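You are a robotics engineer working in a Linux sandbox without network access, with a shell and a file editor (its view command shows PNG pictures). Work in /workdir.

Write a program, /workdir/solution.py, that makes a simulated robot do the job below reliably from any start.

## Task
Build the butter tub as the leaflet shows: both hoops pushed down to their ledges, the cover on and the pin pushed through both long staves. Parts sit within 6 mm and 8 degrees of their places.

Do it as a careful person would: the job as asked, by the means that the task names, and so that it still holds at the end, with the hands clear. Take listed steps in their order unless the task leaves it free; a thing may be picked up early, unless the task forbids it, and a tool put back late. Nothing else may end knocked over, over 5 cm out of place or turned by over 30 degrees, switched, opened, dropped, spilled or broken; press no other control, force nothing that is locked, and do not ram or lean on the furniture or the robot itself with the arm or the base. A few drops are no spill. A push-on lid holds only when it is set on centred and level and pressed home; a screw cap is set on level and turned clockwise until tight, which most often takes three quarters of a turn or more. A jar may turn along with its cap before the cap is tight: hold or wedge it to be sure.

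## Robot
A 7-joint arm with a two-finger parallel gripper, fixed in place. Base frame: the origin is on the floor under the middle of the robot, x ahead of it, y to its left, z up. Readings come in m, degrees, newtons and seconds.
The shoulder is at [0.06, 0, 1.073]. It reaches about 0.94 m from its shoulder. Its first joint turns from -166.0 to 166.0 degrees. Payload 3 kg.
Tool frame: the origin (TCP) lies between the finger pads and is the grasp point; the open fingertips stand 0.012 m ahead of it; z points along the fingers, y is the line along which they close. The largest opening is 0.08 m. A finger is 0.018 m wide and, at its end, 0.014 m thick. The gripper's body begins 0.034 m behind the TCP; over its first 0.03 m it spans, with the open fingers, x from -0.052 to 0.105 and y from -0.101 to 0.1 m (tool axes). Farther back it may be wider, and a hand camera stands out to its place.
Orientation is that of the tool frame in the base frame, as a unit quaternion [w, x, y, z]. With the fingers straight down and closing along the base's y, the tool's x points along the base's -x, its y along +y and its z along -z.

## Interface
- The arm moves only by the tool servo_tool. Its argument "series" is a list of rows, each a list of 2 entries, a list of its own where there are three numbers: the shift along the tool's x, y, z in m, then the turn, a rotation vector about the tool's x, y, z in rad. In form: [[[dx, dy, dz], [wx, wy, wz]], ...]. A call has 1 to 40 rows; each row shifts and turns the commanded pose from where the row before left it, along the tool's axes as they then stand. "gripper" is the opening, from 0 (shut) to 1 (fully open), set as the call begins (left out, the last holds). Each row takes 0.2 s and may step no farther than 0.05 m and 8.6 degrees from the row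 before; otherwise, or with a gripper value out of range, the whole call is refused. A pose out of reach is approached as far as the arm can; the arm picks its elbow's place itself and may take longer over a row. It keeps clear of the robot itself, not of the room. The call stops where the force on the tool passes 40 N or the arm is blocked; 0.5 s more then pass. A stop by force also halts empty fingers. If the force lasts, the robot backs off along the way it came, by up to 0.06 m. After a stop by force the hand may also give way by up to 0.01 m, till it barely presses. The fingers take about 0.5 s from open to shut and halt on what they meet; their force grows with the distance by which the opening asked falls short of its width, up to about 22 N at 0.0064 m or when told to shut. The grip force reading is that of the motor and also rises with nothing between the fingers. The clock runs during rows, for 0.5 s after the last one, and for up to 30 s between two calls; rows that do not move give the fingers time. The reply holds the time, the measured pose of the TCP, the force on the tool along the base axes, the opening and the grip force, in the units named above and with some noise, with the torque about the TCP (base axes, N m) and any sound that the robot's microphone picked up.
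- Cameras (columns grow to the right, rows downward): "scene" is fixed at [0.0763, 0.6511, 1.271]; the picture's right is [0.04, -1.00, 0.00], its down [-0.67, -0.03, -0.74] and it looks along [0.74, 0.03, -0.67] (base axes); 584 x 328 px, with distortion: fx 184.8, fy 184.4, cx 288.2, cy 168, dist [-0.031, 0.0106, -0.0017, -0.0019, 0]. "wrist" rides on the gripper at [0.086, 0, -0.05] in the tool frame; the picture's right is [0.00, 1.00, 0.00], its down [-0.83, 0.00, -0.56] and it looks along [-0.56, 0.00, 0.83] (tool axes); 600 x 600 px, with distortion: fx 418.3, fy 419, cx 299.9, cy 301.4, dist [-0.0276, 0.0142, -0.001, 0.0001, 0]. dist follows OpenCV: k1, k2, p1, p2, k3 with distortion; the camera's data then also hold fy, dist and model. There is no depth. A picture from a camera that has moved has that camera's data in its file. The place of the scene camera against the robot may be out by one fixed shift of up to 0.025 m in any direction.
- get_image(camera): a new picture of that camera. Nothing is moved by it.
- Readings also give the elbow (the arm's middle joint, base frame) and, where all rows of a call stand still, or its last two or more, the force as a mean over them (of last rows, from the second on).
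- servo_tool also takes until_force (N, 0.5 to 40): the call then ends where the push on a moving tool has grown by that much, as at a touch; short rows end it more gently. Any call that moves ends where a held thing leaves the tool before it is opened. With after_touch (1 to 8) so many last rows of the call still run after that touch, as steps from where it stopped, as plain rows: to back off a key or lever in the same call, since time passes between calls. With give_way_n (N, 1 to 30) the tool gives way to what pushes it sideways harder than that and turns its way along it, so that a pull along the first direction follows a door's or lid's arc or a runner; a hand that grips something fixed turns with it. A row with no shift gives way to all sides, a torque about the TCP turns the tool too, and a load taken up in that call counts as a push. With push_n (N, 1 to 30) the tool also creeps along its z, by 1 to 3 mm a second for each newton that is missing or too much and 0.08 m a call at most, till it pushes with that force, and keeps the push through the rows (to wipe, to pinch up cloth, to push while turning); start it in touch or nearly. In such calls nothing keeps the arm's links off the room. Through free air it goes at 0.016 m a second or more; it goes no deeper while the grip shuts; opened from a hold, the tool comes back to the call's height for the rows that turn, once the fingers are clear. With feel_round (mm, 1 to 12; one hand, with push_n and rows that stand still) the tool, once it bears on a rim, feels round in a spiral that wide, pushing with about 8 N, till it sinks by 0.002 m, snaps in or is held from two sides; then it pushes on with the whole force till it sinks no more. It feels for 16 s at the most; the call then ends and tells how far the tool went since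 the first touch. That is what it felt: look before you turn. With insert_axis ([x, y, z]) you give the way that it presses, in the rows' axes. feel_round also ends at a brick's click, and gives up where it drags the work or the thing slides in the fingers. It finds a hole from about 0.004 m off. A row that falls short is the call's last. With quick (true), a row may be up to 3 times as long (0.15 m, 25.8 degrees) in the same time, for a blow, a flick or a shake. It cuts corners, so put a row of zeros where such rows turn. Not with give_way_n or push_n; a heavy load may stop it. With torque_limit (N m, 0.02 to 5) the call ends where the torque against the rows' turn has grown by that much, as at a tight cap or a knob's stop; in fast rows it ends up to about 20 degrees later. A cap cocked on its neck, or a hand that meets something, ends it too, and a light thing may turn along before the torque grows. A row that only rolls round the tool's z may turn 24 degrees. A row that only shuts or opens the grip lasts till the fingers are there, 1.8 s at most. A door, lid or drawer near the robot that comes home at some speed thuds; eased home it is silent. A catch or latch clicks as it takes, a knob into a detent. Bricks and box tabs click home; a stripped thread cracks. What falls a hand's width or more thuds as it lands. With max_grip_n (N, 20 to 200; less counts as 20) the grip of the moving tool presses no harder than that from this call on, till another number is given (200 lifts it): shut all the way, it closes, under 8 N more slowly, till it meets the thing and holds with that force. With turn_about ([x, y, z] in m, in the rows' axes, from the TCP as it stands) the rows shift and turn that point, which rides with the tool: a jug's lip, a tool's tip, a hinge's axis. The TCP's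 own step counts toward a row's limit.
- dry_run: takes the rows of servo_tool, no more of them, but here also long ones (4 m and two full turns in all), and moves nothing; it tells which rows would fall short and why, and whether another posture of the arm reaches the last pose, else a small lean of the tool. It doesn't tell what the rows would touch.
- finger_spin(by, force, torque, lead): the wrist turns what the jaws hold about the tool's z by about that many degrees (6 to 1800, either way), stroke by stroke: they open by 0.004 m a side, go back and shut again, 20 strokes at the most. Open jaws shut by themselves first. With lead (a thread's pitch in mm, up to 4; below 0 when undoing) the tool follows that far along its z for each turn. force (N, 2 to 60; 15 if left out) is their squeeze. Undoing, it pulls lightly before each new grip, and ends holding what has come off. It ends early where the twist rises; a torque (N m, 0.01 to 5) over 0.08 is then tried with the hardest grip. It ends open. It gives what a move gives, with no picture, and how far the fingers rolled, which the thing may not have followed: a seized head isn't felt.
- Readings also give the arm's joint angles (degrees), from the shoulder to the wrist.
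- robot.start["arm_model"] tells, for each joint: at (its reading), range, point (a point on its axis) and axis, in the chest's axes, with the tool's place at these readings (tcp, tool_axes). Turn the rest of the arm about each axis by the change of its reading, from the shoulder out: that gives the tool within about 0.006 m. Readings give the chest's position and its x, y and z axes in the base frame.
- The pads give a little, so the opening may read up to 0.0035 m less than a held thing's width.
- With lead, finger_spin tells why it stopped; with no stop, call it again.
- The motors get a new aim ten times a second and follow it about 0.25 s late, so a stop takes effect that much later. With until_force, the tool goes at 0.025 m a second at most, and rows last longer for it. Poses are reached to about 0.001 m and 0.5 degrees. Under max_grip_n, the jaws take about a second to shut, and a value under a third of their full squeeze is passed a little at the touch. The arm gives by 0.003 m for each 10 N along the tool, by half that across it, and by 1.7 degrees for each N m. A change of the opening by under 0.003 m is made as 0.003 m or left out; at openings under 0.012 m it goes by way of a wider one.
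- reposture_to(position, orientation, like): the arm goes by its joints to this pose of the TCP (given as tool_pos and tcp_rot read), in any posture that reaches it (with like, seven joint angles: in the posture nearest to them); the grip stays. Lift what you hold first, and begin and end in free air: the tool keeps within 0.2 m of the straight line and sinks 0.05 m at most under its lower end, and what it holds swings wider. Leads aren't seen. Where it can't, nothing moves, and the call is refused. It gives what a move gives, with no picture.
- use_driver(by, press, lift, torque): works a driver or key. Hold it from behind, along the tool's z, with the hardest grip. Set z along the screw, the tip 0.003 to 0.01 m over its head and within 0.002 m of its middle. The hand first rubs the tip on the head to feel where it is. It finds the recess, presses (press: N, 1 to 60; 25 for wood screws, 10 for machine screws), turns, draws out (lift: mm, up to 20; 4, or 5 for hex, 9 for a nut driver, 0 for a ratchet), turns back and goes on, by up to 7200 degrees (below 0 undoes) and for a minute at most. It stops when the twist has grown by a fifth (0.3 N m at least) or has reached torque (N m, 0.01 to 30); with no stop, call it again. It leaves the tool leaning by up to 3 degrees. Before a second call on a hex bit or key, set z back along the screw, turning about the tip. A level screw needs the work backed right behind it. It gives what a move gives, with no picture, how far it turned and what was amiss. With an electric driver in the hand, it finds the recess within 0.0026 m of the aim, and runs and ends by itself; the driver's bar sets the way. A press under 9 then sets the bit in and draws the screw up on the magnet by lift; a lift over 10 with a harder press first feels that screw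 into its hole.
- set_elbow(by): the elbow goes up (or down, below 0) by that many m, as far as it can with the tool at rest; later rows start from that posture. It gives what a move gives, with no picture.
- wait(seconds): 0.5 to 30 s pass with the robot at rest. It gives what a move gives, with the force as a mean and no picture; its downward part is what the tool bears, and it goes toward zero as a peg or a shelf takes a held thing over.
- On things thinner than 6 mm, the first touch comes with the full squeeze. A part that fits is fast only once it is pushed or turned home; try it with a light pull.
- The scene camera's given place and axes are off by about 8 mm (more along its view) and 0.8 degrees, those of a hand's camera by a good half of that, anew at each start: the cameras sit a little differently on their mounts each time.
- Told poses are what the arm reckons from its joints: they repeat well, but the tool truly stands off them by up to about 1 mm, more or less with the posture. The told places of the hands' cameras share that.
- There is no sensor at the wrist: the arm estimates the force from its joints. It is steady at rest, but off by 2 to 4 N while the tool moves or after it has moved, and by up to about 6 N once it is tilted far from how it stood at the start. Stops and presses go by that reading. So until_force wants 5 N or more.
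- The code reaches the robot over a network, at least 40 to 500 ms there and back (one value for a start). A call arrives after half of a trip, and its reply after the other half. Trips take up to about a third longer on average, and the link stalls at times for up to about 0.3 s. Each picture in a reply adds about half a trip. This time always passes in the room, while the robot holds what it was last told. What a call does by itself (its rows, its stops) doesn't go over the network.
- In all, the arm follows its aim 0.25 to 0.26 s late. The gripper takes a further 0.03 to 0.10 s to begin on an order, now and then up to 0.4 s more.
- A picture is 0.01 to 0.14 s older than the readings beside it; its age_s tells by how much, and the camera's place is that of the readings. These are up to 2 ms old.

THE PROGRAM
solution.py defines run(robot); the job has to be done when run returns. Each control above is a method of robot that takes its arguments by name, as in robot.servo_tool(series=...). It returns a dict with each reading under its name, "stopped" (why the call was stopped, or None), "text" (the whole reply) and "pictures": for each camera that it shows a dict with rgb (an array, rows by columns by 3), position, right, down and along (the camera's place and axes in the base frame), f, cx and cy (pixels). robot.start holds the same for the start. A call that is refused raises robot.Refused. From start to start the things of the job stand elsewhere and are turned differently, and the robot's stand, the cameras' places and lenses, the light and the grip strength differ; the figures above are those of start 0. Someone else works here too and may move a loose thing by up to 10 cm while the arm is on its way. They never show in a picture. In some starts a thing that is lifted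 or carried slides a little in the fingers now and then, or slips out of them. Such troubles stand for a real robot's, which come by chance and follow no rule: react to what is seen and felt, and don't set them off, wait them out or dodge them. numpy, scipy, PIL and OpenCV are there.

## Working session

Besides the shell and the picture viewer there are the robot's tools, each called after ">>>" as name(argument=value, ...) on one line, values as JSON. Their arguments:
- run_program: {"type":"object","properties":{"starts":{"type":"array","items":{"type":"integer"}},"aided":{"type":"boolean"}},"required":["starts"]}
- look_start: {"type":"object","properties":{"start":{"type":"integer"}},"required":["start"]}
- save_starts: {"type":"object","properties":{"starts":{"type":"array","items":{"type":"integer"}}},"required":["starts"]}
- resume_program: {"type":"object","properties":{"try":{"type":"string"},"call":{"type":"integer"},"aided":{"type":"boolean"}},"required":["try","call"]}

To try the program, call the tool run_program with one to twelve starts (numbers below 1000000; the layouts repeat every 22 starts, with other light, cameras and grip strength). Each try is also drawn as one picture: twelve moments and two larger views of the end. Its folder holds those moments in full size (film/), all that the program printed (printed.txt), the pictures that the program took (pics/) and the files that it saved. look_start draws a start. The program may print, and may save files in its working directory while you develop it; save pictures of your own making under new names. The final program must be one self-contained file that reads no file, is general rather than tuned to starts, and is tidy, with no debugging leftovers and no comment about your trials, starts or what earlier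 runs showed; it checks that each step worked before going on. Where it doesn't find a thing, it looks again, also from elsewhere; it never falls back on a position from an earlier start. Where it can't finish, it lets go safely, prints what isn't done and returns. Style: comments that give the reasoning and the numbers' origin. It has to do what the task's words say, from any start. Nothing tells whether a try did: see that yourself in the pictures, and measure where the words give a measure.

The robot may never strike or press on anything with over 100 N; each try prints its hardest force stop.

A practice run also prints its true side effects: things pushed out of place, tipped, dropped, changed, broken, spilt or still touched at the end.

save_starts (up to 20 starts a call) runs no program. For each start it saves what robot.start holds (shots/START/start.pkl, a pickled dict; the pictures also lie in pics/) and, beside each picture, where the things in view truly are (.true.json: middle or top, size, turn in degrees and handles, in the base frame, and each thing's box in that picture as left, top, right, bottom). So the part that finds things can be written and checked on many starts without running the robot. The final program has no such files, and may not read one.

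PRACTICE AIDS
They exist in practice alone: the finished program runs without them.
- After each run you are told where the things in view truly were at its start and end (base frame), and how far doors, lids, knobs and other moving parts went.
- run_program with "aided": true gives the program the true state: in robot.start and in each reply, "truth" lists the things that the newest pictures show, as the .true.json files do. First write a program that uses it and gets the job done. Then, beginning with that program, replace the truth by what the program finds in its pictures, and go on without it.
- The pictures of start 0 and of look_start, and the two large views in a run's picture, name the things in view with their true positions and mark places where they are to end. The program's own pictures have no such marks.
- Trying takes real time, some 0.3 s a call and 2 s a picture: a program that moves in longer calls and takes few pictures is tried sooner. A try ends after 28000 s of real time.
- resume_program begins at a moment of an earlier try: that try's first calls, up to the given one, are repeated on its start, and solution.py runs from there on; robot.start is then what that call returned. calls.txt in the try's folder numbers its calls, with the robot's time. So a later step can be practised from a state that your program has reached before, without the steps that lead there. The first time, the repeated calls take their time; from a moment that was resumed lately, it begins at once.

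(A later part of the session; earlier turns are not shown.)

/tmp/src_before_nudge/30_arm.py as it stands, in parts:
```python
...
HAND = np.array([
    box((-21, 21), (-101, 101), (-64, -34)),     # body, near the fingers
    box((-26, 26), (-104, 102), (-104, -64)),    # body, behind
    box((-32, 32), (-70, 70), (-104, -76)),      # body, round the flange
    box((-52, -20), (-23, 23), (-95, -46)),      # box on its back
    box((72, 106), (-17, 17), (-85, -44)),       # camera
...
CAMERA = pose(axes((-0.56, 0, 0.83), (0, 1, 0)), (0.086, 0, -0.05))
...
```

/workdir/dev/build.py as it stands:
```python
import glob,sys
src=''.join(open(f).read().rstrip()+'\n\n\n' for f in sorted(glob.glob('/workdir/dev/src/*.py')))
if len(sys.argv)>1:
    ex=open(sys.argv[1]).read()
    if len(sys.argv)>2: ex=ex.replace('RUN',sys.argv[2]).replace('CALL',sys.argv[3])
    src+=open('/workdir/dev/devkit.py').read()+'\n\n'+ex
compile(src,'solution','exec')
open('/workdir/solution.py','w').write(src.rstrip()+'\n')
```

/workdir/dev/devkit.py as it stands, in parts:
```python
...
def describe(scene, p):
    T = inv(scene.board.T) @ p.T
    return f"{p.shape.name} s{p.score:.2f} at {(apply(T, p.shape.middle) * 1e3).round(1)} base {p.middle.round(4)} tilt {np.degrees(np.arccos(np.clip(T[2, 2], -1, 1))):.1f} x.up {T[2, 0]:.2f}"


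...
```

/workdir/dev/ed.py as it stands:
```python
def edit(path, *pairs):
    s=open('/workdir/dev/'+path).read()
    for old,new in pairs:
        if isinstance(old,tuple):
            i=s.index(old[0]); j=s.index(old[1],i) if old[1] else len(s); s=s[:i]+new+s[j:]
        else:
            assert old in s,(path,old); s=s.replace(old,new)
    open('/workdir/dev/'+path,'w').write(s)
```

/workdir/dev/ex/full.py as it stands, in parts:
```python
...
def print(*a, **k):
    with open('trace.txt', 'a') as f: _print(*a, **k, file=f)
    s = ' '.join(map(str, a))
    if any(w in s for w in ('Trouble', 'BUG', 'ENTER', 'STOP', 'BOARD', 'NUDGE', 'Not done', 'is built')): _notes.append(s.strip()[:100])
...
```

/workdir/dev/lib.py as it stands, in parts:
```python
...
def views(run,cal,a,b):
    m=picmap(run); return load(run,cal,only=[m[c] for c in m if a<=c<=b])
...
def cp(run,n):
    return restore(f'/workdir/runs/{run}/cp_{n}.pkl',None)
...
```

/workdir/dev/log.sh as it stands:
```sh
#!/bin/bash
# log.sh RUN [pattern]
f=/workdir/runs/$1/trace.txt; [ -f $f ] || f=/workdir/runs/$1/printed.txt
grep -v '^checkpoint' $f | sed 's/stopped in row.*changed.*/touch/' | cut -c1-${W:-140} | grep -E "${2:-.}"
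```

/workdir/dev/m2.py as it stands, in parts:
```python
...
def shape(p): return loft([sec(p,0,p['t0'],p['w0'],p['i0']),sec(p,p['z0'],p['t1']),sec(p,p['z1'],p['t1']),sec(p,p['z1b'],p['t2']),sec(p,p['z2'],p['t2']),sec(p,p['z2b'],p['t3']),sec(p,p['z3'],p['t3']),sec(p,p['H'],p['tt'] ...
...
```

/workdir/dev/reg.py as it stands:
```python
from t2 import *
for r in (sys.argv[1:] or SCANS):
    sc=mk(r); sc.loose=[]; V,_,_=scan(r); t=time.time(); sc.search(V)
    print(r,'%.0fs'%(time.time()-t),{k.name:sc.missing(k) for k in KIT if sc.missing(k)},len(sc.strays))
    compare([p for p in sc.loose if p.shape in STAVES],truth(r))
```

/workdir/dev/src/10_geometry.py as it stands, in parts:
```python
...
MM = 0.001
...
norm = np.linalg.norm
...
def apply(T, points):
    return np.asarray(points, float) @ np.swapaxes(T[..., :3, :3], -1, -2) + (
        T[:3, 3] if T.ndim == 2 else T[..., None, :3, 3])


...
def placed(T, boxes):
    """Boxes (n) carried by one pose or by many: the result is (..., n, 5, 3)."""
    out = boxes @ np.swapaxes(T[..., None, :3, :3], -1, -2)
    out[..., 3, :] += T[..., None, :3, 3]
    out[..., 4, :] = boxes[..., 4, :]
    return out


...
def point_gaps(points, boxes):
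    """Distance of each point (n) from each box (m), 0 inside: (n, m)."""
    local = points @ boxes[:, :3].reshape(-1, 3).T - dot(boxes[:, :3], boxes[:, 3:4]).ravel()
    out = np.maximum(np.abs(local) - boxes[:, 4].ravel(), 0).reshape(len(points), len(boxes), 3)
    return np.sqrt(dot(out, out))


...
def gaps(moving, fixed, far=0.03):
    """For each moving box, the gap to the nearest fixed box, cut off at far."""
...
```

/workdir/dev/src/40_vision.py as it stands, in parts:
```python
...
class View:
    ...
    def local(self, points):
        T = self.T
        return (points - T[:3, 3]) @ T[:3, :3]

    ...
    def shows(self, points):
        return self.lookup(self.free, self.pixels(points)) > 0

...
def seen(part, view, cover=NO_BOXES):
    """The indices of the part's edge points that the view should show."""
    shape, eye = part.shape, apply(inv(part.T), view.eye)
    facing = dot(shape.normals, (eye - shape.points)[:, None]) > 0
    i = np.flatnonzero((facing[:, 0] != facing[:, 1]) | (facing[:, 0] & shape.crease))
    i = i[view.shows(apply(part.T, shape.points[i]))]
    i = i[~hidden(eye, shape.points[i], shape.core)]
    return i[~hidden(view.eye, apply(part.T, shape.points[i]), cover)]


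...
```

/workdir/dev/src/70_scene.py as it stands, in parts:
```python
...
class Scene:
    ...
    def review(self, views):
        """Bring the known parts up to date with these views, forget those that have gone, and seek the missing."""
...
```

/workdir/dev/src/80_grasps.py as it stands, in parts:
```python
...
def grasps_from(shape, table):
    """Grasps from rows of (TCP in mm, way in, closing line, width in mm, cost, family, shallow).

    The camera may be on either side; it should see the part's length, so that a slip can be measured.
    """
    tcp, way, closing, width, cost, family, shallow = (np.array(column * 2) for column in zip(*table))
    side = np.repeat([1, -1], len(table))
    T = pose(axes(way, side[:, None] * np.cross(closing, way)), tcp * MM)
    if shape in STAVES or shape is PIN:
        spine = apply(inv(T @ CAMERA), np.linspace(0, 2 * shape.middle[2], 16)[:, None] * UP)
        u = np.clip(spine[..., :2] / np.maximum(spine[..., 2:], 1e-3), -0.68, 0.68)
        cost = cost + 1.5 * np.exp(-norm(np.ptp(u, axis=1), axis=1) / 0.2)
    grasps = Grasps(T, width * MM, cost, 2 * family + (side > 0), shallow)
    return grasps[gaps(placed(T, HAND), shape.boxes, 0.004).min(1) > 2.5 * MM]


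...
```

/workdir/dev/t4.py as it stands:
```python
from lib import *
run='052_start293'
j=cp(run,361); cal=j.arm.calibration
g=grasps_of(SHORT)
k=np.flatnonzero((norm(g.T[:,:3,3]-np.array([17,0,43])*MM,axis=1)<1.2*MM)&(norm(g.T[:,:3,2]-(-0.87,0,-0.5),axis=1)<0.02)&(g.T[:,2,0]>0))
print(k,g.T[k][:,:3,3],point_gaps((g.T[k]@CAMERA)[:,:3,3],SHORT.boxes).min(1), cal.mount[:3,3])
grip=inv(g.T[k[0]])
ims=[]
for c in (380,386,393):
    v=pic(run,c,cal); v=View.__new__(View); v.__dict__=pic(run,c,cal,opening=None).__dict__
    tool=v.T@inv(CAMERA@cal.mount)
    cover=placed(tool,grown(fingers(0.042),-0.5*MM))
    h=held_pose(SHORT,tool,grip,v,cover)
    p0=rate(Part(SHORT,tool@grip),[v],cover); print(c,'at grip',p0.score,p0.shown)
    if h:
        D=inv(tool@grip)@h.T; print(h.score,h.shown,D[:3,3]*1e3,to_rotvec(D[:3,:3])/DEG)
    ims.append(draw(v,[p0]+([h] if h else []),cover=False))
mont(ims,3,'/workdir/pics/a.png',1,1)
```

View /workdir/pics/a.png

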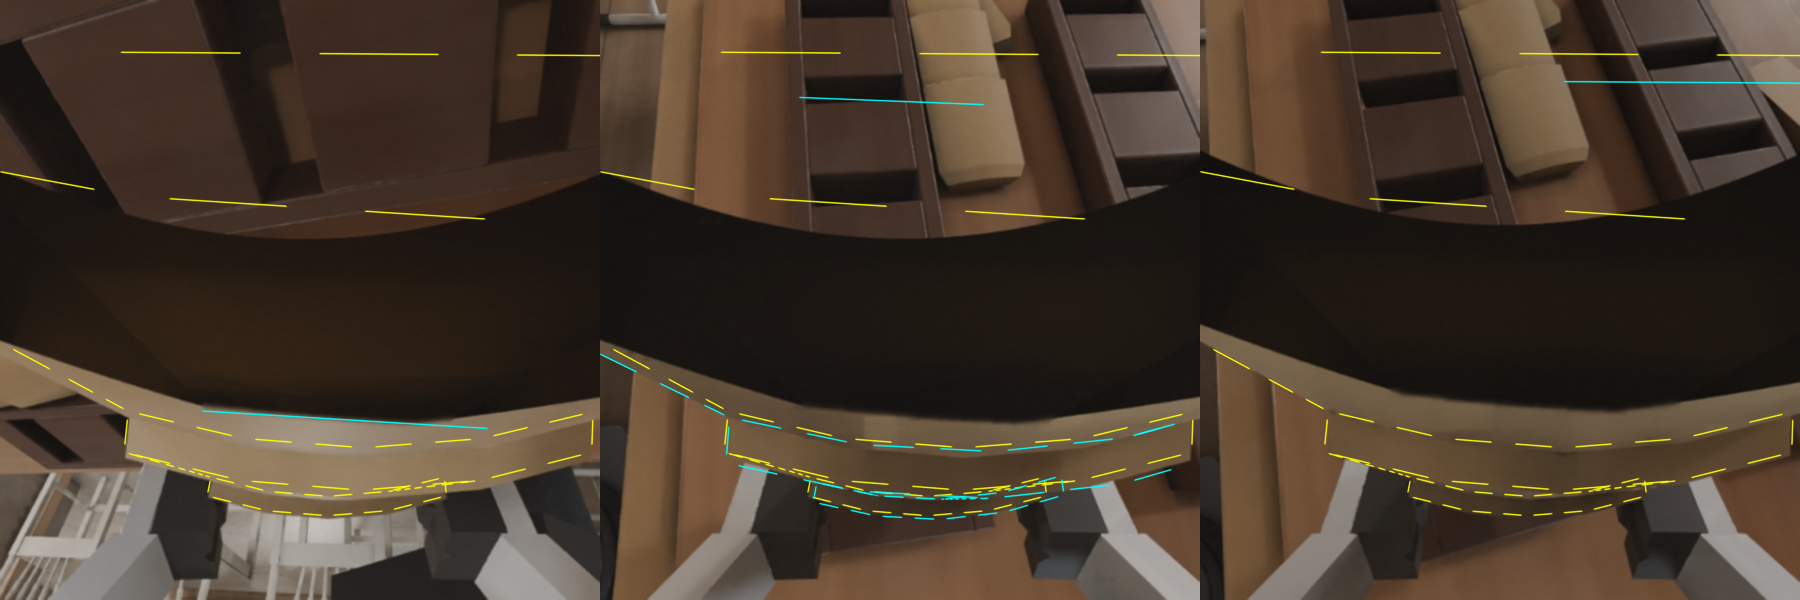

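```bash
cd /workdir/dev && cat > e1.py <<'E'
from ed import edit
edit('src/40_vision.py',
 ("""    i = i[view.shows(apply(part.T, shape.points[i]))]
""","""    points = apply(part.T, shape.points[i])
    # Within 25 mm of the lens, a single point would stand for 100 pixels of edge and outweigh all the others.
    i = i[view.shows(points) & (view.local(points)[:, 2] > 0.025)]
"""))
edit('src/80_grasps.py',
 ("""    return grasps[gaps(placed(T, HAND), shape.boxes, 0.004).min(1) > 2.5 * MM]
""","""    return grasps[(gaps(placed(T, HAND), shape.boxes, 0.004).min(1) > 2.5 * MM)
                  & (point_gaps((T @ CAMERA)[:, :3, 3], shape.boxes).min(1) > 0.028)]
"""),
 ("""The camera may be on either side; it should see the part's length, so that a slip can be measured.""",
  """The camera may be on either side; it should see the part's length, and not from too near, so that a slip can be measured."""))
E
python e1.py; sed -i 's/^k=np.flat.*/T=pose(axes((-0.866,0,-0.5),(-0.5,0,0.866)),(0.0168,0,0.0434))/; /^print(k,/d; s/inv(g.T\[k\[0\]\])/inv(T)/' t4.py; python t4.py; cat cov.py | head -40; cat cov2.txt | tail -15
```

```text
380 at grip 0.04956914686687112 1654.6786496253349
0.7104608538191479 1489.5663549373214 [ 0.3925  0.2193 -0.5063] [ 0.1173  0.1608 -0.4218]
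386 at grip 0.08256895262391674 1654.6786496250363
0.6766280696758941 1495.6410912209938 [ 0.4224 -0.0739 -0.8003] [-0.1899  0.1344 -0.1927]
393 at grip 0.17240378596737088 1654.6786496249763
0.5997049680128047 1630.978766681068 [ 0.6283  0.2655 -0.6181] [ 0.0693 -0.2267 -0.4348]
# coverage of lying staves: can the planner get at them?
from lib import *
from scipy.optimize import minimize
def settle(s,shape,x,y,yaw,flat):
    base=pose(rot(2,yaw),(x,y,0))@resting(shape,flat); m=apply(base,shape.middle)
    pts=np.concatenate([shape.points, apply(np.eye(4),np.array([(0,yy,zz) for yy in np.linspace(-.017,.017,5) for zz in np.linspace(0,shape.height,25)]))])
    def T_of(a): 
        R=rot(2,yaw)@rot(1,a[0])@rot(0,a[1])@rot(2,-yaw); return pose(R,m-R@m)@base
    def lift(a):
        P=apply(T_of(a),pts); g=np.where(within(P,BOARD_AREA),0,-0.01); return (g-P[:,2]).max()
    best=min(product(np.arange(-9,9.1,0.5)*DEG,np.arange(-24,24.1,2)*DEG),key=lift)
    return s.board.T@shifted(T_of(best),lift(best)*UP)
def last_stave_scene(run):
    L=sorted(int(f.split('_')[-1][:-4]) for f in glob.glob(f'/workdir/runs/{run}/cp_*.pkl'))
    for n in L:
        j=cp(run,n)
        if len(j.scene.built)>=9: return n
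if __name__=='__main__':
    rng=np.random.default_rng(int(sys.argv[1])); runs=sys.argv[3:]; N=int(sys.argv[2])
    at={r:last_stave_scene(r) for r in runs}
    for it in range(N):
        run=runs[it%len(runs)]; s=cp(run,at[run]).scene; s.loose=[p for p in s.loose if p.shape is not SHORT]
        while True:
            x,y,yaw,flat=rng.uniform(-.56,-.05),rng.uniform(-.2,.18),rng.uniform(0,2*np.pi),rng.random()<.5
            part=Part(SHORT,settle(s,SHORT,x,y,yaw,flat),0.8)
            if gaps(part.boxes,np.concatenate([s.board.boxes[1:],boxes_of(s.parts(s.board))])).min()>0.002: break
        if os.environ.get('ONLY') and str(it) not in os.environ['ONLY'].split(','): continue
        s.loose.append(part); k=[k for k in range(10) if k not in s.built][0]; goals=groove_places(s,k); log=[]; t=time.time()
        ok=False
        for step in range(6):
            mv=next_move(s,SHORT,goals)
            if not mv: break
            e=apply(inv(s.board.T),apply(mv.end,mv.part.shape.middle))*1e3
            log.append(('' if mv.part is part else mv.part.shape.name+' ')+('carry' if mv.plan else 'slide' if mv.step is None else 'nudge')+'(%.0f,%.0f)'%tuple(e[:2]))
            if mv.plan and mv.part is part and (mv.plan[1].place.name is not None or not mv.plan[1].place.lying): ok=True; break
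            if not mv.plan: s.slides.append((mv.part.T,mv.end))
            mv.part.T=mv.end
        sh=apply(inv(s.board.T),SHOULDER)
        print(it,'ok  ' if ok else 'FAIL',run[4:],'(%.0f,%.0f) yaw %.0f flat %d reach %.2f'%(x*1e3,y*1e3,yaw/DEG,flat,np.hypot(x-sh[0],y-sh[1])),' '.join(log),'%.0fs'%(time.time()-t),flush=True)
85 ok   start16 (-450,-150) yaw 246 flat 1 reach 0.61 carry(-210,5) 1s
86 FAIL start18 (-425,152) yaw 208 flat 1 reach 0.92  4s
87 ok   start19 (-559,87) yaw 350 flat 0 reach 0.89 slide(-502,30) carry(215,-175) carry(-265,-135) 3s
88 ok   start20 (-123,96) yaw 218 flat 0 reach 0.66 carry(-320,-135) 0s
89 ok   start21 (-330,130) yaw 82 flat 1 reach 0.74 carry(-320,-135) 0s
90 ok   start15 (-476,-55) yaw 64 flat 1 reach 0.70 carry(-210,5) 0s
91 ok   start16 (-358,158) yaw 150 flat 0 reach 0.80 slide(-349,166) carry(140,-150) carry(-320,-135) 3s
92 ok   start18 (-442,-182) yaw 317 flat 0 reach 0.65 carry(-265,-135) 1s
93 ok   start19 (-489,11) yaw 218 flat 1 reach 0.79 carry(-155,-135) 1s
94 ok   start20 (-407,118) yaw 269 flat 1 reach 0.79 carry(-265,5) 1s
95 ok   start21 (-541,-33) yaw 11 flat 0 reach 0.72 carry(-375,5) 0s
96 ok   start15 (-491,15) yaw 57 flat 1 reach 0.76 carry(-210,5) 1s
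97 ok   start16 (-193,130) yaw 228 flat 0 reach 0.72 carry(-210,5) 1s
98 FAIL start18 (-554,150) yaw 211 flat 1 reach 0.98  5s
99 ok   start19 (-554,-22) yaw 268 flat 1 reach 0.81 carry(-265,5) 1s
```

```bash
cd /workdir/dev && cat > e1.py <<'E'
from ed import edit
edit('src/80_grasps.py',
 ("""    return grasps[(gaps(placed(T, HAND), shape.boxes, 0.004).min(1) > 2.5 * MM)
                  & (point_gaps((T @ CAMERA)[:, :3, 3], shape.boxes).min(1) > 0.028)]
""","""    return grasps[gaps(placed(T, HAND), shape.boxes, 0.004).min(1) > 2.5 * MM]
"""),
 ("""        cost = cost + 1.5 * np.exp(-norm(np.ptp(u, axis=1), axis=1) / 0.2)
""","""        too_near = point_gaps((T @ CAMERA)[:, :3, 3], shape.boxes).min(1) < 0.028
        cost = cost + 1.5 * np.exp(-norm(np.ptp(u, axis=1), axis=1) / 0.2) + too_near
"""))
E
python e1.py; cat > t4.py <<'E'
from lib import *
run='052_start288'
j=cp(run,1019); s=j.scene; cal=j.arm.calibration
V=views(run,cal,1020,1084); t=time.time()
s.review(V); print(time.time()-t)
for p in s.loose: print('  ',describe(s,p),round(p.score,2),round(p.lead,2))
E
python t4.py; (python reg.py > o1.txt 2>&1; diff <(sed 's/ [0-9]*s / /' o1.txt) <(sed 's/ [0-9]*s / /' reg_base.txt) | head -40)
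```

```text
15.009560823440552
   light hoop s0.75 at [186.9 -18.6   8.2] base [0.5718 0.2511 0.7381] tilt 0.3 x.up 0.00 0.75 0.0
   dark hoop s0.80 at [ 391.1 -156.2    8.8] base [0.6189 0.0094 0.7385] tilt 0.2 x.up -0.00 0.8 0.0
   cover s0.68 at [434.3  38.   14.9] base [0.7867 0.1162 0.7446] tilt 11.3 x.up 0.14 0.68 0.0
   long stave s0.57 at [196.2 220.1  11. ] base [0.747  0.4133 0.7409] tilt 90.1 x.up 0.62 0.57 0.12
   pin s0.73 at [ -14.2 -158.9   16.6] base [0.3304 0.294  0.7464] tilt 90.2 x.up -1.00 0.73 0.0
   short stave s0.73 at [-410.6    2.2   62.7] base [0.1639 0.6881 0.7928] tilt 0.0 x.up -0.00 0.73 0.94
Still running in the background as job /tmp/bash_jobs.1000/55b1d971c9ef (pid 32702).
```

```bash
cat /tmp/bash_jobs.1000/55b1d971c9ef/rc 2>/dev/null; cat /tmp/bash_jobs.1000/55b1d971c9ef/stdout | tail -45; cd /workdir/dev; cat o1.txt | cut -c1-200; ps aux | grep python | head
```

```text
0
   dark hoop s0.80 at [ 391.1 -156.2    8.8] base [0.6189 0.0094 0.7385] tilt 0.2 x.up -0.00 0.8 0.0
   cover s0.68 at [434.3  38.   14.9] base [0.7867 0.1162 0.7446] tilt 11.3 x.up 0.14 0.68 0.0
   long stave s0.57 at [196.2 220.1  11. ] base [0.747  0.4133 0.7409] tilt 90.1 x.up 0.62 0.57 0.12
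   pin s0.73 at [ -14.2 -158.9   16.6] base [0.3304 0.294  0.7464] tilt 90.2 x.up -1.00 0.73 0.0
   short stave s0.73 at [-410.6    2.2   62.7] base [0.1639 0.6881 0.7928] tilt 0.0 x.up -0.00 0.73 0.94
1,5c1,5
< 007_start0 {} 49
<    4:ok l s0.55 l0.58 d0.6 t94/94 | 5:ok s0.59 l1.26 d0.3 t0/0 | 6:ok s s0.58 l0.83 d0.4 t90/90 | 8:ok s s0.59 l0.37 d0.7 t92/93 | 9:ok s s0.54 l1.36 d0.6 t0/0
<    missed []
< 007_start7 {'long stave': 1, 'short stave': 4} 22
<    2:ok s0.54 l0.28 d2.2 t94/94 | 4:ok l s0.60 l0.67 d3.3 t97/96
---
> 007_start0 {'short stave': 3} 68
>    4:ok l s0.55 l0.59 d0.6 t94/94 | 5:ok s0.58 l1.26 d0.3 t0/0 | 6:ok s s0.58 l0.83 d0.4 t90/90
>    missed [('s', [0.477, 0.227, 0.736], 93), ('s', [0.402, 0.523, 0.792], 0), ('s', [0.457, 0.205, 0.753], 74)]
> 007_start7 {'long stave': 1, 'short stave': 4} 21
>    2:ok s0.54 l0.28 d2.1 t94/94 | 4:ok l s0.59 l0.66 d3.3 t96/96
7c7
< 008_start111 {'short stave': 2} 46
---
> 008_start111 {'short stave': 2} 47
10c10
< 008_start112 {'short stave': 1} 32
---
> 008_start112 {'short stave': 2} 31
12,15c12,15
<    missed [('s', [0.209, 0.723, 0.792], 0)]
< 008_start113 {} 46
<    9:ok s0.53 l1.35 d1.8 t0/0
<    missed []
---
>    missed [('s', [0.165, 0.686, 0.792], 0), ('s', [0.209, 0.723, 0.792], 0)]
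> 008_start113 {'long stave': -1, 'short stave': 1} 51
>    9:BAD l s0.48 l0.10 d349.6 t91/94
>    missed [('s', [0.513, 0.538, 0.792], 0)]
17c17
<    9:ok s0.62 l1.01 d1.5 t0/0
---
>    
19c19
< 008_start115 {} 42
---
> 008_start115 {'pin': 1} 43
22,23c22,23
< 008_start119 {'short stave': 1} 42
007_start0 52s {} 49
   4:ok l s0.55 l0.58 d0.6 t94/94 | 5:ok s s0.59 l1.26 d0.3 t0/0 | 6:ok s s0.58 l0.83 d0.4 t90/90 | 8:ok s s0.59 l0.37 d0.7 t92/93 | 9:ok s s0.54 l1.36 d0.6 t0/0
   missed []
007_start7 42s {'long stave': 1, 'short stave': 4} 22
   2:ok s s0.54 l0.28 d2.2 t94/94 | 4:ok l s0.60 l0.67 d3.3 t97/96
   missed [('s', [0.171, 0.704, 0.736], 94), ('s', [0.24, 0.559, 0.792], 0), ('l', [0.255, 0.721, 0.766], 72), ('s', [0.163, 0.636, 0.792], 0), ('s', [0.224, 0.646, 0.751], 85)]
008_start111 68s {'short stave': 2} 46
   
   missed [('s', [0.012, 0.56, 0.794], 14), ('s', [0.271, 0.613, 0.792], 0)]
008_start112 52s {'short stave': 1} 32
   
   missed [('s', [0.209, 0.723, 0.792], 0)]
008_start113 38s {} 46
   9:ok s s0.53 l1.35 d1.8 t0/0
   missed []
008_start114 44s {} 60
   9:ok s s0.62 l1.01 d1.5 t0/0
   missed []
008_start115 52s {} 42
   
   missed []
008_start119 50s {'short stave': 1} 42
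   6:ok l s0.59 l1.08 d2.4 t0/0 | 7:ok s s0.56 l1.22 d1.7 t0/0
   missed [('s', [0.287, 0.389, 0.792], 0)]
008_start120 46s {'short stave': 1} 39
   
   missed [('s', [0.143, 0.552, 0.793], 31)]
008_start121 34s {} 39
   
   missed []
008_start123 42s {} 62
   
   missed []
008_start128 35s {} 34
   7:ok s s0.60 l0.64 d1.5 t90/90
   missed []
agent      741  0.0  0.0   4320  2640 ?        S    22:59   0:00 grep python
```

```bash
cd /workdir/dev && python build.py ex/full.py && cat ex/full.py
```

```text
_run = run
_print = print
_notes = []
def print(*a, **k):
    with open('trace.txt', 'a') as f: _print(*a, **k, file=f)
    s = ' '.join(map(str, a))
    if any(w in s for w in ('Trouble', 'BUG', 'ENTER', 'STOP', 'BOARD', 'NUDGE', 'Not done', 'is built')): _notes.append(s.strip()[:100])
def run(robot):
    robot = Counted(robot); trace(robot)
    _run(robot)
    _print('\n'.join(_notes[-14:]))
```

>>> run_program(starts=[294,295,296,297,298,300,302,310], aided=true)

```text
start 294: the program ran to its end; ended at 1878 s after 1148 calls; force stops 0; side effects: none; picture: runs/053_start294/film.png
truly, at the start (base frame, m): long stave middle [0.015, 0.602, 0.725], turned 102.0 degrees; short stave middle [0.27, 0.421, 0.792], turned -68.0 degrees; short stave middle [0.362, 0.245, 0.736], turned -112.0 degrees; short stave middle [0.124, 0.704, 0.782], turned -172.0 degrees; short stave middle [0.026, 0.595, 0.738], turned -78.0 degrees; long stave middle [0.186, 0.569, 0.759], turned 151.0 degrees; short stave middle [0.204, 0.471, 0.736], turned 81.0 degrees; short stave middle [0.274, 0.329, 0.736], turned 144.0 degrees; short stave middle [0.365, 0.38, 0.765], turned -25.0 degrees; short stave middle [0.389, 0.498, 0.736], turned -146.0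 degrees; light hoop middle [0.559, 0.255, 0.738], turned -45.0 degrees; dark hoop middle [0.519, 0.034, 0.738], turned 53.0 degrees; tub cover middle [0.754, 0.113, 0.746], turned 2.0 degrees; locking pin middle [0.433, 0.131, 0.737], turned 65.0 degrees; stave board middle [0.382, 0.325, 0.736], turned -45.0 degrees; tub bottom middle [0.417, 0.361, 0.744], turned -45.0 degrees
truly, at the end (base frame, m): long stave middle [0.375, 0.404, 0.825], turned 135.0 degrees; short stave middle [0.357, 0.37, 0.798], turned 171.0 degrees; short stave middle [0.473, 0.387, 0.797], turned 26.0 degrees; long stave middle [0.461, 0.317, 0.825], turned -46.0 degrees; short stave middle [0.389, 0.306, 0.797], turned -117.0 degrees; short stave middle [0.363, 0.333, 0.797], turned -153.0 degrees; short stave middle [0.446, 0.415, 0.797], turned 63.0 degrees; short stave middle [0.409, 0.421, 0.798], turned 98.0 degrees; light hoop middle [0.418, 0.361, 0.797], turned 133.0 degrees; dark hoop middle [0.417, 0.361, 0.84], turned 76.0 degrees; tub cover middle [0.418, 0.361, 0.869], turned -45.0 degrees; locking pin middle [0.421, 0.356, 0.892], turned -46.0 degrees; tub bottom middle [0.417, 0.36, 0.744], turned -45.0 degrees; stave board middle [0.382, 0.325, 0.736], turned -45.0 degrees; butter tub leaflet middle [0.717, 0.443, 0.853], turned -45.0 degrees
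[149 t240 c55] STOP servo_tool [ 1.1 -1.2 -0.4] stopped in row 3: the held thing left the tool; the 
[175 t274 c58] Trouble: the short stave slipped out of the fingers
[337 t540 c75] STOP reposture_to [-1.2  0.1  3.5] the held thing left the tool; the commanded pose i
[365 t578 c78] Trouble: the long stave slipped out of the fingers
BOARD moved [2.8 4.7 0. ] [-0.  -0.   0.7]
BOARD moved [-2.7 -4.1 -0. ] [ 0.   0.  -0.7]
[803 t1322 c126] STOP servo_tool [ 1.3 -0.8  0.2] stopped in row 2: the held thing left the tool; th
[829 t1354 c129] Trouble: the short stave slipped out of the fingers
The tub is built.

start 295: the program ran to its end; ended at 1898 s after 1010 calls; force stops 0; side effects: none; picture: runs/053_start295/film.png
truly, at the start (base frame, m): long stave middle [0.284, 0.334, 0.767], turned -137.0 degrees; short stave middle [0.287, 0.389, 0.792], turned 120.0 degrees; short stave middle [0.315, 0.538, 0.753], turned 45.0 degrees; short stave middle [0.166, 0.548, 0.736], turned 154.0 degrees; short stave middle [0.205, 0.382, 0.792], turned -45.0 degrees; long stave middle [0.31, 0.58, 0.82], turned 140.0 degrees; short stave middle [0.292, 0.313, 0.759], turned 69.0 degrees; short stave middle [0.419, 0.384, 0.792], turned -21.0 degrees; short stave middle [0.233, 0.628, 0.736], turned 83.0 degrees; short stave middle [0.223, 0.46, 0.792], turned 71.0 degrees; light hoop middle [0.664, 0.189, 0.738], turned -158.0 degrees; dark hoop middle [0.556, -0.006, 0.738], turned -111.0 degrees; tub cover middle [0.824, 0.009, 0.745], turned 1.0 degrees; locking pin middle [0.365, 0.186, 0.747], turned -45.0 degrees; stave board middle [0.453, 0.255, 0.736], turned -45.0 degrees; tub bottom middle [0.488, 0.29, 0.744], turned -45.0 degrees
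truly, at the end (base frame, m): long stave middle [0.444, 0.333, 0.825], turned 135.0 degrees; short stave middle [0.543, 0.318, 0.797], turned 27.0 degrees; short stave middle [0.46, 0.235, 0.797], turned -117.0 degrees; short stave middle [0.433, 0.262, 0.797], turned -153.0 degrees; short stave middle [0.478, 0.351, 0.797], turned 99.0 degrees; long stave middle [0.531, 0.247, 0.825], turned -45.0 degrees; short stave middle [0.427, 0.3, 0.797], turned 171.0 degrees; short stave middle [0.516, 0.345, 0.797], turned 63.0 degrees; light hoop middle [0.488, 0.291, 0.797], turned -36.0 degrees; dark hoop middle [0.488, 0.291, 0.84], turned -111.0 degrees; tub cover middle [0.487, 0.29, 0.869], turned -45.0 degrees; locking pin middle [0.491, 0.286, 0.892], turned -45.0 degrees; tub bottom middle [0.488, 0.29, 0.744], turned -45.0 degrees; stave board middle [0.453, 0.255, 0.736], turned -45.0 degrees; butter tub leaflet middle [0.816, 0.366, 0.853], turned -50.0 degrees
[129 t258 c70] Trouble: seen closely, the short stave cannot be taken as planned
[451 t878 c104] Trouble: the short stave slipped out of the fingers
[662 t1272 c122] STOP servo_tool [ 0.   1.6 -1.6] stopped in row 3: the held thing left the tool; th
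[689 t1312 c124] Trouble: the short stave slipped out of the fingers
The tub is built.

start 296: the program ran to its end; ended at 2370 s after 1377 calls; force stops 0; side effects: none; picture: runs/053_start296/film.png
truly, at the start (base frame, m): long stave middle [0.227, 0.729, 0.744], turned 146.0 degrees; short stave middle [0.124, 0.68, 0.726], turned 59.0 degrees; short stave middle [0.343, 0.491, 0.736], turned 174.0 degrees; short stave middle [0.201, 0.554, 0.759], turned -160.0 degrees; short stave middle [0.443, 0.366, 0.761], turned -159.0 degrees; long stave middle [0.3, 0.746, 0.734], turned -34.0 degrees; short stave middle [0.302, 0.398, 0.759], turned 129.0 degrees; short stave middle [0.178, 0.591, 0.78], turned 50.0 degrees; short stave middle [0.143, 0.552, 0.793], turned -42.0 degrees; short stave middle [0.389, 0.654, 0.736], turned 81.0 degrees; light hoop middle [0.665, 0.29, 0.738], turned -45.0 degrees; dark hoop middle [0.718, -0.005, 0.738], turned 43.0 degrees; tub cover middle [0.765, 0.183, 0.746], turned 128.0 degrees; locking pin middle [0.523, 0.192, 0.738], turned -42.0 degrees
truly, at the end (base frame, m): long stave middle [0.566, 0.352, 0.825], turned -45.0 degrees; short stave middle [0.495, 0.34, 0.797], turned -117.0 degrees; short stave middle [0.462, 0.405, 0.797], turned 171.0 degrees; long stave middle [0.479, 0.439, 0.825], turned 135.0 degrees; short stave middle [0.514, 0.456, 0.797], turned 99.0 degrees; short stave middle [0.468, 0.367, 0.797], turned -153.0 degrees; light hoop middle [0.522, 0.396, 0.797], turned 118.0 degrees; dark hoop middle [0.522, 0.396, 0.841], turned -106.0 degrees; tub cover middle [0.522, 0.397, 0.869], turned 135.0 degrees; locking pin middle [0.524, 0.392, 0.892], turned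 -45.0 degrees; tub bottom middle [0.523, 0.395, 0.744], turned -45.0 degrees; stave board middle [0.488, 0.361, 0.736], turned -45.0 degrees
[267 t473 c74] Trouble: seen closely, the long stave cannot be taken as planned
[305 t546 c80] STOP servo_tool [-1.9  0.4  1.2] stopped in row 4: the held thing left the tool; the 
[330 t576 c82] Trouble: the long stave slipped out of the fingers
[451 t788 c94] Trouble: the short stave has slid to the ends of the fingers
[649 t1135 c113] STOP servo_tool [-0.9 -1.2 -1.2] stopped in row 1: the held thing left the tool; th
[677 t1178 c116] Trouble: the short stave slipped out of the fingers
[770 t1336 c127] Trouble: seen closely, the short stave cannot be taken as planned
[831 t1455 c138] STOP servo_tool [-1.4 -2.2  0.5] stopped in row 6: the held thing left the tool; th
[861 t1496 c140] Trouble: the short stave slipped out of the fingers
[936 t1625 c145] STOP servo_tool [-1.9 -0.8 -1. ] stopped in row 9: the held thing left the tool; th
[961 t1656 c147] Trouble: the short stave slipped out of the fingers
[1025 t1768 c153] STOP servo_tool [-0.4 -0.6 -0.6] stopped in row 3: the held thing left the tool; t
[1051 t1804 c154] Trouble: the short stave slipped out of the fingers
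The tub is built.

start 297: the program ran to its end; ended at 2044 s after 1294 calls; force stops 0; side effects: none; picture: runs/053_start297/film.png
truly, at the start (base frame, m): long stave middle [0.264, 0.619, 0.761], turned 45.0 degrees; short stave middle [0.304, 0.544, 0.759], turned 41.0 degrees; short stave middle [0.334, 0.363, 0.792], turned -63.0 degrees; short stave middle [0.354, 0.419, 0.736], turned -66.0 degrees; short stave middle [0.438, 0.535, 0.736], turned -35.0 degrees; long stave middle [0.106, 0.733, 0.727], turned -26.0 degrees; short stave middle [0.269, 0.758, 0.735], turned 73.0 degrees; short stave middle [0.377, 0.652, 0.733], turned 45.0 degrees; short stave middle [0.184, 0.632, 0.756], turned 135.0 degrees; short stave middle [0.167, 0.576, 0.737], turned 141.0 degrees; light hoop middle [0.544, 0.174, 0.738], turned 52.0 degrees; dark hoop middle [0.669, -0.051, 0.737], turned 6.0 degrees; tub cover middle [0.791, 0.133, 0.746], turned 46.0 degrees; locking pin middle [0.365, 0.257, 0.747], turned -45.0 degrees; stave board middle [0.452, 0.325, 0.736], turned -45.0 degrees; tub bottom middle [0.488, 0.361, 0.744], turned -45.0 degrees
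truly, at the end (base frame, m): long stave middle [0.533, 0.316, 0.825], turned -45.0 degrees; short stave middle [0.481, 0.421, 0.797], turned 99.0 degrees; short stave middle [0.429, 0.369, 0.797], turned 171.0 degrees; long stave middle [0.447, 0.404, 0.825], turned 135.0 degrees; short stave middle [0.435, 0.332, 0.797], turned -153.0 degrees; short stave middle [0.462, 0.305, 0.797], turned -117.0 degrees; light hoop middle [0.49, 0.36, 0.797], turned 84.0 degrees; dark hoop middle [0.491, 0.36, 0.84], turned 37.0 degrees; tub cover middle [0.491, 0.36, 0.869], turned 135.0 degrees; locking pin middle [0.494, 0.355, 0.892], turned -45.0 degrees; tub bottom middle [0.49, 0.36, 0.744], turned -45.0 degrees; stave board middle [0.453, 0.326, 0.736], turned -45.0 degrees; butter tub leaflet middle [0.779, 0.494, 0.853], turned -50.0 degrees
[234 t374 c65] STOP servo_tool [ 1.5  1.9 -0.2] stopped in row 4: the held thing left the tool; the 
[263 t409 c68] Trouble: the short stave slipped out of the fingers
[392 t627 c80] Trouble: seen closely, the short stave cannot be taken as planned
[474 t755 c86] Trouble: held as it is, the short stave cannot be put there
[663 t1064 c102] STOP reposture_to [1.5 0.8 1.9] the held thing left the tool; the commanded pose is
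[688 t1095 c104] Trouble: the short stave slipped out of the fingers
[873 t1365 c121] Trouble: no short stave can be taken
[893 t1405 c123] STOP reposture_to [ 3.  -0.7  1.2] the held thing left the tool; the commanded pose
[919 t1437 c125] Trouble: the short stave slipped out of the fingers
The tub is built.

start 298: the program ran to its end; ended at 1827 s after 1122 calls; force stops 0; side effects: none; picture: runs/053_start298/film.png
truly, at the start (base frame, m): long stave middle [0.157, 0.596, 0.733], turned 178.0 degrees; short stave middle [0.423, 0.333, 0.736], turned 172.0 degrees; short stave middle [0.192, 0.634, 0.727], turned 176.0 degrees; short stave middle [0.496, 0.377, 0.736], turned -77.0 degrees; short stave middle [0.504, 0.47, 0.736], turned -150.0 degrees; long stave middle [0.257, 0.578, 0.748], turned 130.0 degrees; short stave middle [0.41, 0.266, 0.792], turned 106.0 degrees; short stave middle [0.465, 0.525, 0.736], turned 39.0 degrees; short stave middle [0.394, 0.41, 0.757], turned -135.0 degrees; short stave middle [0.344, 0.575, 0.755], turned 45.0 degrees; light hoop middle [0.7, 0.184, 0.738], turned -45.0 degrees; dark hoop middle [0.76, -0.049, 0.738], turned 147.0 degrees; tub cover middle [0.856, 0.115, 0.746], turned -140.0 degrees; locking pin middle [0.557, 0.128, 0.738], turned -36.0 degrees; tub bottom middle [0.559, 0.29, 0.744], turned -45.0 degrees; stave board middle [0.523, 0.255, 0.736], turned -45.0 degrees
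truly, at the end (base frame, m): long stave middle [0.601, 0.246, 0.825], turned -45.0 degrees; short stave middle [0.502, 0.261, 0.798], turned -153.0 degrees; short stave middle [0.547, 0.35, 0.797], turned 99.0 degrees; long stave middle [0.513, 0.332, 0.825], turned 135.0 degrees; short stave middle [0.529, 0.234, 0.798], turned -117.0 degrees; short stave middle [0.496, 0.299, 0.797], turned 172.0 degrees; short stave middle [0.585, 0.344, 0.797], turned 64.0 degrees; light hoop middle [0.557, 0.29, 0.797], turned -134.0 degrees; dark hoop middle [0.558, 0.291, 0.84], turned 163.0 degrees; tub cover middle [0.557, 0.289, 0.869], turned 136.0 degrees; locking pin middle [0.56, 0.286, 0.892], turned -45.0 degrees; tub bottom middle [0.557, 0.289, 0.744], turned -45.0 degrees; stave board middle [0.522, 0.253, 0.736], turned -45.0 degrees; butter tub leaflet middle [0.887, 0.364, 0.853], turned -52.0 degrees
[267 t448 c97] MOVE long stave (-416,-10,18) up [ 0.64 -0.77 -0.  ] -> NUDGE (-429,-160,18) cinf
[380 t639 c110] Trouble: the tub is not where it was
BOARD moved [ 0.7 -3.2  0. ] [-0.  0.  0.]
[668 t1105 c136] ENTER FAILED
BOARD moved [-1.1  1.8 -0. ] [-0.   0.   0.6]
The tub is built.

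start 300: the program ran to its end; ended at 1785 s after 1141 calls; force stops 0; side effects: none; picture: runs/053_start300/film.png
truly, at the start (base frame, m): long stave middle [0.326, 0.494, 0.765], turned 45.0 degrees; short stave middle [0.107, 0.79, 0.726], turned 22.0 degrees; short stave middle [0.259, 0.407, 0.759], turned -90.0 degrees; short stave middle [0.123, 0.619, 0.747], turned -84.0 degrees; short stave middle [0.112, 0.694, 0.732], turned -90.0 degrees; long stave middle [0.194, 0.441, 0.759], turned 47.0 degrees; short stave middle [0.187, 0.49, 0.759], turned -166.0 degrees; short stave middle [0.027, 0.604, 0.729], turned -44.0 degrees; short stave middle [0.238, 0.741, 0.736], turned 76.0 degrees; short stave middle [0.311, 0.635, 0.736], turned -171.0 degrees; light hoop middle [0.594, 0.29, 0.738], turned -45.0 degrees; dark hoop middle [0.513, 0.116, 0.738], turned -16.0 degrees; tub cover middle [0.767, 0.147, 0.746], turned 28.0 degrees; locking pin middle [0.33, 0.292, 0.747], turned -45.0 degrees; tub bottom middle [0.453, 0.396, 0.744], turned -45.0 degrees; stave board middle [0.417, 0.361, 0.736], turned -45.0 degrees
truly, at the end (base frame, m): long stave middle [0.409, 0.439, 0.825], turned 135.0 degrees; short stave middle [0.442, 0.457, 0.797], turned 99.0 degrees; short stave middle [0.48, 0.451, 0.798], turned 63.0 degrees; long stave middle [0.495, 0.353, 0.825], turned -45.0 degrees; short stave middle [0.424, 0.341, 0.797], turned -117.0 degrees; short stave middle [0.391, 0.405, 0.797], turned 171.0 degrees; short stave middle [0.397, 0.368, 0.797], turned -153.0 degrees; light hoop middle [0.453, 0.397, 0.797], turned -34.0 degrees; dark hoop middle [0.453, 0.397, 0.84], turned 11.0 degrees; tub cover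 middle [0.452, 0.396, 0.869], turned 135.0 degrees; locking pin middle [0.456, 0.391, 0.892], turned -45.0 degrees; tub bottom middle [0.452, 0.396, 0.744], turned -45.0 degrees; stave board middle [0.417, 0.361, 0.736], turned -45.0 degrees
[165 t257 c60] Trouble: seen closely, the short stave cannot be taken as planned
[346 t540 c79] Trouble: seen closely, the short stave cannot be taken as planned
[415 t650 c88] Trouble: seen closely, the short stave cannot be taken as planned
[496 t775 c98] STOP reposture_to [ 0.7 -0.2 -1.3] the held thing left the tool; the commanded pose i
[526 t808 c102] Trouble: the short stave slipped out of the fingers
The tub is built.

start 302: the program ran to its end; ended at 2350 s after 1246 calls; force stops 0; side effects: none; picture: runs/053_start302/film.png
truly, at the start (base frame, m): long stave middle [0.205, 0.741, 0.735], turned 92.0 degrees; short stave middle [0.162, 0.563, 0.751], turned -150.0 degrees; short stave middle [0.295, 0.506, 0.757], turned -135.0 degrees; short stave middle [0.406, 0.286, 0.736], turned 91.0 degrees; short stave middle [0.346, 0.445, 0.792], turned 102.0 degrees; long stave middle [0.014, 0.623, 0.733], turned -51.0 degrees; short stave middle [0.3, 0.764, 0.741], turned -12.0 degrees; short stave middle [0.031, 0.585, 0.735], turned -63.0 degrees; short stave middle [0.018, 0.667, 0.734], turned 122.0 degrees; short stave middle [0.315, 0.679, 0.736], turned -139.0 degrees; light hoop middle [0.594, 0.29, 0.738], turned -45.0 degrees; dark hoop middle [0.561, 0.088, 0.738], turned 125.0 degrees; tub cover middle [0.759, 0.153, 0.746], turned 156.0 degrees; locking pin middle [0.33, 0.292, 0.747], turned -45.0 degrees; tub bottom middle [0.453, 0.396, 0.744], turned -45.0 degrees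; stave board middle [0.417, 0.361, 0.736], turned -45.0 degrees
truly, at the end (base frame, m): long stave middle [0.409, 0.44, 0.825], turned 135.0 degrees; short stave middle [0.231, 0.627, 0.792], turned -44.0 degrees; short stave middle [0.308, 0.549, 0.792], turned -45.0 degrees; short stave middle [0.348, 0.509, 0.792], turned -45.0 degrees; short stave middle [0.209, 0.45, 0.792], turned 135.0 degrees; long stave middle [0.496, 0.352, 0.825], turned -45.0 degrees; short stave middle [0.445, 0.147, 0.737], turned 51.0 degrees; short stave middle [0.675, 0.068, 0.736], turned -57.0 degrees; short stave middle [0.248, 0.41, 0.792], turned 136.0 degrees; short stave middle [0.131, 0.526, 0.792], turned -45.0 degrees; light hoop middle [0.552, 0.084, 0.738], turned 108.0 degrees; dark hoop middle [0.376, 0.262, 0.738], turned 36.0 degrees; tub cover middle [0.712, 0.208, 0.746], turned -105.0 degrees; locking pin middle [0.606, 0.279, 0.738], turned -105.0 degrees; tub bottom middle [0.453, 0.396, 0.744], turned -45.0 degrees; stave board middle [0.417, 0.361, 0.736], turned -45.0 degrees
[316 t472 c72] ENTER FAILED
[320 t477 c73] ENTER FAILED
[353 t522 c77] Trouble: the arm did not get there: None
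[443 t672 c99] Trouble: seen closely, the short stave cannot be taken as planned
[607 t1008 c219] Trouble: the short stave was not where it had been seen
[912 t1661 c445] Trouble: held as it is, the short stave cannot be put there
[912 t1661 c447] Trouble: held as it is, the short stave cannot be put there
Not done: the staves, putting the light hoop on, pushing the light hoop down, putting the dark hoop

start 310: the program ran to its end; ended at 1946 s after 1113 calls; force stops 0; side effects: none; picture: runs/053_start310/film.png
truly, at the start (base frame, m): long stave middle [0.191, 0.665, 0.82], turned -45.0 degrees; short stave middle [0.363, 0.591, 0.736], turned 84.0 degrees; short stave middle [0.046, 0.61, 0.732], turned -37.0 degrees; short stave middle [0.265, 0.449, 0.756], turned 45.0 degrees; short stave middle [0.165, 0.686, 0.792], turned -34.0 degrees; long stave middle [0.13, 0.641, 0.734], turned -6.0 degrees; short stave middle [0.269, 0.724, 0.736], turned -104.0 degrees; short stave middle [0.214, 0.554, 0.792], turned -88.0 degrees; short stave middle [0.209, 0.723, 0.792], turned 76.0 degrees; short stave middle [0.305, 0.478, 0.754], turned 58.0 degrees; light hoop middle [0.571, 0.25, 0.738], turned -22.0 degrees; dark hoop middle [0.617, 0.008, 0.738], turned 95.0 degrees; tub cover middle [0.784, 0.115, 0.746], turned 91.0 degrees; locking pin middle [0.33, 0.292, 0.747], turned -45.0 degrees; tub bottom middle [0.453, 0.396, 0.744], turned -45.0 degrees; stave board middle [0.417, 0.361, 0.736], turned -45.0 degrees
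truly, at the end (base frame, m): long stave middle [0.495, 0.353, 0.825], turned -45.0 degrees; short stave middle [0.424, 0.341, 0.797], turned -117.0 degrees; short stave middle [0.392, 0.406, 0.797], turned 171.0 degrees; short stave middle [0.443, 0.457, 0.797], turned 99.0 degrees; long stave middle [0.408, 0.439, 0.825], turned 135.0 degrees; short stave middle [0.397, 0.368, 0.797], turned -153.0 degrees; light hoop middle [0.452, 0.397, 0.797], turned 23.0 degrees; dark hoop middle [0.451, 0.398, 0.84], turned 126.0 degrees; tub cover middle [0.452, 0.396, 0.869], turned -45.0 degrees; locking pin middle [0.455, 0.392, 0.892], turned -45.0 degrees; tub bottom middle [0.452, 0.396, 0.744], turned -45.0 degrees; stave board middle [0.417, 0.361, 0.736], turned -45.0 degrees; butter tub leaflet middle [0.772, 0.526, 0.853], turned -43.0 degrees
[375 t661 c79] Trouble: the short stave was not where it had been seen
[418 t738 c84] STOP servo_tool [-1.7  0.6  0. ] stopped in row 3: the held thing left the tool; the 
[445 t778 c86] Trouble: the short stave slipped out of the fingers
[468 t816 c90] Trouble: held as it is, the short stave cannot be put there
[593 t1041 c103] STOP reposture_to [-0.5 -0.1 -0.8] the held thing left the tool; the commanded pose
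[620 t1074 c106] Trouble: the short stave slipped out of the fingers
The tub is built.
```

```bash
cd /workdir/dev && W=230 ./log.sh 053_start302 'SEARCH|MOVE|Trouble|GIVING|ENTER|BUG' | head -90
```

```text
[85 t92 c44] SEARCH 26 missing {} strays 1 UNSEEN [('address label', [709.0, 81.0, 66.0], 0), ('pasta box', [700.0, -59.0, 21.0], 0), ('wrapped cheese', [680.0, -154.0, 11.0], 0)] UNTRUE []
[85 t92 c45] MOVE short stave (-110,-40,63) up [-0. -0.  1.] -> None (-320,5,63) c1.5
[111 t160 c48] MOVE short stave (45,-111,6) up [-0.99  0.08 -0.07] -> None (-265,5,63) c3.7
[138 t202 c51] MOVE long stave (-470,-150,3) up [-0.92  0.38 -0.08] -> 0 (64,-0,95) c2.3
[173 t253 c55] MOVE short stave (-368,152,11) up [ 0.83 -0.55 -0.09] -> None (165,-150,7) c4.7
[199 t292 c59] MOVE short stave (-297,102,6) up [-0.99  0.06 -0.12] -> None (290,25,6) c4.6
[230 t340 c63] MOVE short stave (-499,-116,3) up [ 0.91 -0.4   0.  ] -> None (-155,-135,63) c3.5
[259 t384 c67] MOVE short stave (-431,-165,5) up [-0.95 -0.22 -0.22] -> None (390,-100,6) c4.9
[288 t430 c71] MOVE short stave (-324,-88,21) up [-0.96  0.06  0.26] -> None (-155,5,63) c2.3
  [316 t472 c72] ENTER FAILED
  [320 t477 c73] ENTER FAILED
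[330 t490 c76] MOVE short stave (-320,5,62) up [-0.  0.  1.] -> None (-210,-135,63) c1.9
[353 t522 c77] Trouble: the arm did not get there: None
[373 t556 c79] MOVE long stave (-419,68,5) up [-1.   -0.09 -0.05] -> None (-320,-135,90) c3.1
[398 t592 c81] MOVE long stave (-320,-135,90) up [0. 0. 1.] -> 5 (-64,-0,95) c0.2
[434 t645 c98] MOVE short stave (291,26,7) up [-1.    0.   -0.08] -> None (290,25,6) c4.8
[443 t672 c99] Trouble: seen closely, the short stave cannot be taken as planned
[443 t672 c117] MOVE short stave (-266,5,63) up [0. 0. 1.] -> None (-375,5,63) c1.8
[468 t725 c136] MOVE short stave (-265,-134,62) up [-0.  0.  1.] -> None (-210,-135,63) c2.1
[491 t773 c157] MOVE short stave (-155,-135,62) up [-0.  0.  1.] -> None (-320,5,63) c1.9
[521 t838 c177] MOVE short stave (-320,5,63) up [ 0. -0.  1.] -> None (-155,-135,63) c2.0
[547 t895 c199] MOVE pin (-14,-160,16) up [-1.    0.02  0.  ] -> None (-335,100,8) c3.3
[578 t961 c216] MOVE short stave (-189,-34,27) up [0.94 0.05 0.34] -> None (90,-150,7) c4.4
[607 t1008 c219] SEARCH 7 missing {} strays 1 UNSEEN [] UNTRUE []
[607 t1008 c219] Trouble: the short stave was not where it had been seen
[607 t1008 c236] MOVE short stave (290,24,6) up [-0.99 -0.07 -0.07] -> None (90,-150,6) c4.3
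[636 t1074 c257] MOVE short stave (-188,-41,24) up [ 0.95 -0.    0.32] -> None (-320,-135,63) c3.5
[667 t1140 c280] MOVE pin (-334,101,7) up [-1.    0.01  0.03] -> None (265,25,8) c3.5
[697 t1206 c304] MOVE short stave (-320,-135,63) up [ 0. -0.  1.] -> None (-320,5,63) c1.8
[728 t1275 c328] MOVE short stave (-156,6,63) up [ 0. -0.  1.] -> None (-265,5,63) c2.2
[753 t1333 c352] MOVE short stave (-320,5,63) up [0. 0. 1.] -> None (-210,5,63) c2.0
[783 t1396 c375] MOVE short stave (-265,6,62) up [-0.  0.  1.] -> None (-320,5,63) c1.8
[807 t1452 c398] MOVE short stave (-375,5,63) up [ 0. -0.  1.] -> None (-155,5,63) c2.2
[834 t1510 c419] MOVE dark hoop (295,-141,9) up [-0. -0.  1.] -> None (-10,-150,9) c3.9
[861 t1567 c420] MOVE dark hoop (-10,-149,8) up [-0.  0.  1.] -> None (290,-150,9) c2.9
[892 t1615 c443] MOVE short stave (90,-149,6) up [-1.    0.   -0.09] -> None (-320,-135,63) c3.4
[912 t1661 c445] Trouble: held as it is, the short stave cannot be put there
[912 t1661 c447] Trouble: held as it is, the short stave cannot be put there
[929 t1687 c468] MOVE short stave (91,-149,6) up [-1.    0.   -0.09] -> None (-320,-135,63) c3.5
[974 t1764 c488] MOVE light hoop (175,25,9) up [ 0. -0.  1.] -> None (40,-150,9) c4.2
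[1003 t1828 c490] MOVE light hoop (40,-150,8) up [-0. -0.  1.] -> None (165,50,9) c3.4
[1031 t1866 c510] MOVE dark hoop (291,-150,9) up [-0. -0.  1.] -> None (40,-150,9) c4.1
[1057 t1920 c529] MOVE light hoop (165,50,8) up [0. 0. 1.] -> None (290,-150,9) c3.7
[1089 t1982 c549] MOVE pin (265,24,8) up [-1.   -0.    0.04] -> None (190,25,8) c3.4
[1117 t2040 c569] MOVE cover (388,45,16) up [-0.  0.  1.] -> None (315,50,16) c2.9
[1142 t2093 c587] MOVE short stave (390,-100,6) up [-1.   -0.   -0.08] -> None (390,-75,6) c4.1
[1166 t2141 c608] MOVE short stave (165,-150,7) up [1. 0. 0.] -> slide 0 (165,-150,7) cinf
[1186 t2187 c631] MOVE short stave (165,-149,7) up [1. 0. 0.] -> slide 0 (165,-173,7) cinf
[1200 t2228 c652] MOVE short stave (164,-175,7) up [ 1.   -0.    0.01] -> slide 10 (164,-187,7) cinf
[1214 t2267 c673] MOVE short stave (160,-188,7) up [1. 0. 0.] -> slide -10 (160,-188,7) cinf
[1228 t2308 c693] MOVE short stave (164,-192,7) up [1.   0.   0.01] -> slide 10 (174,-170,7) cinf
```

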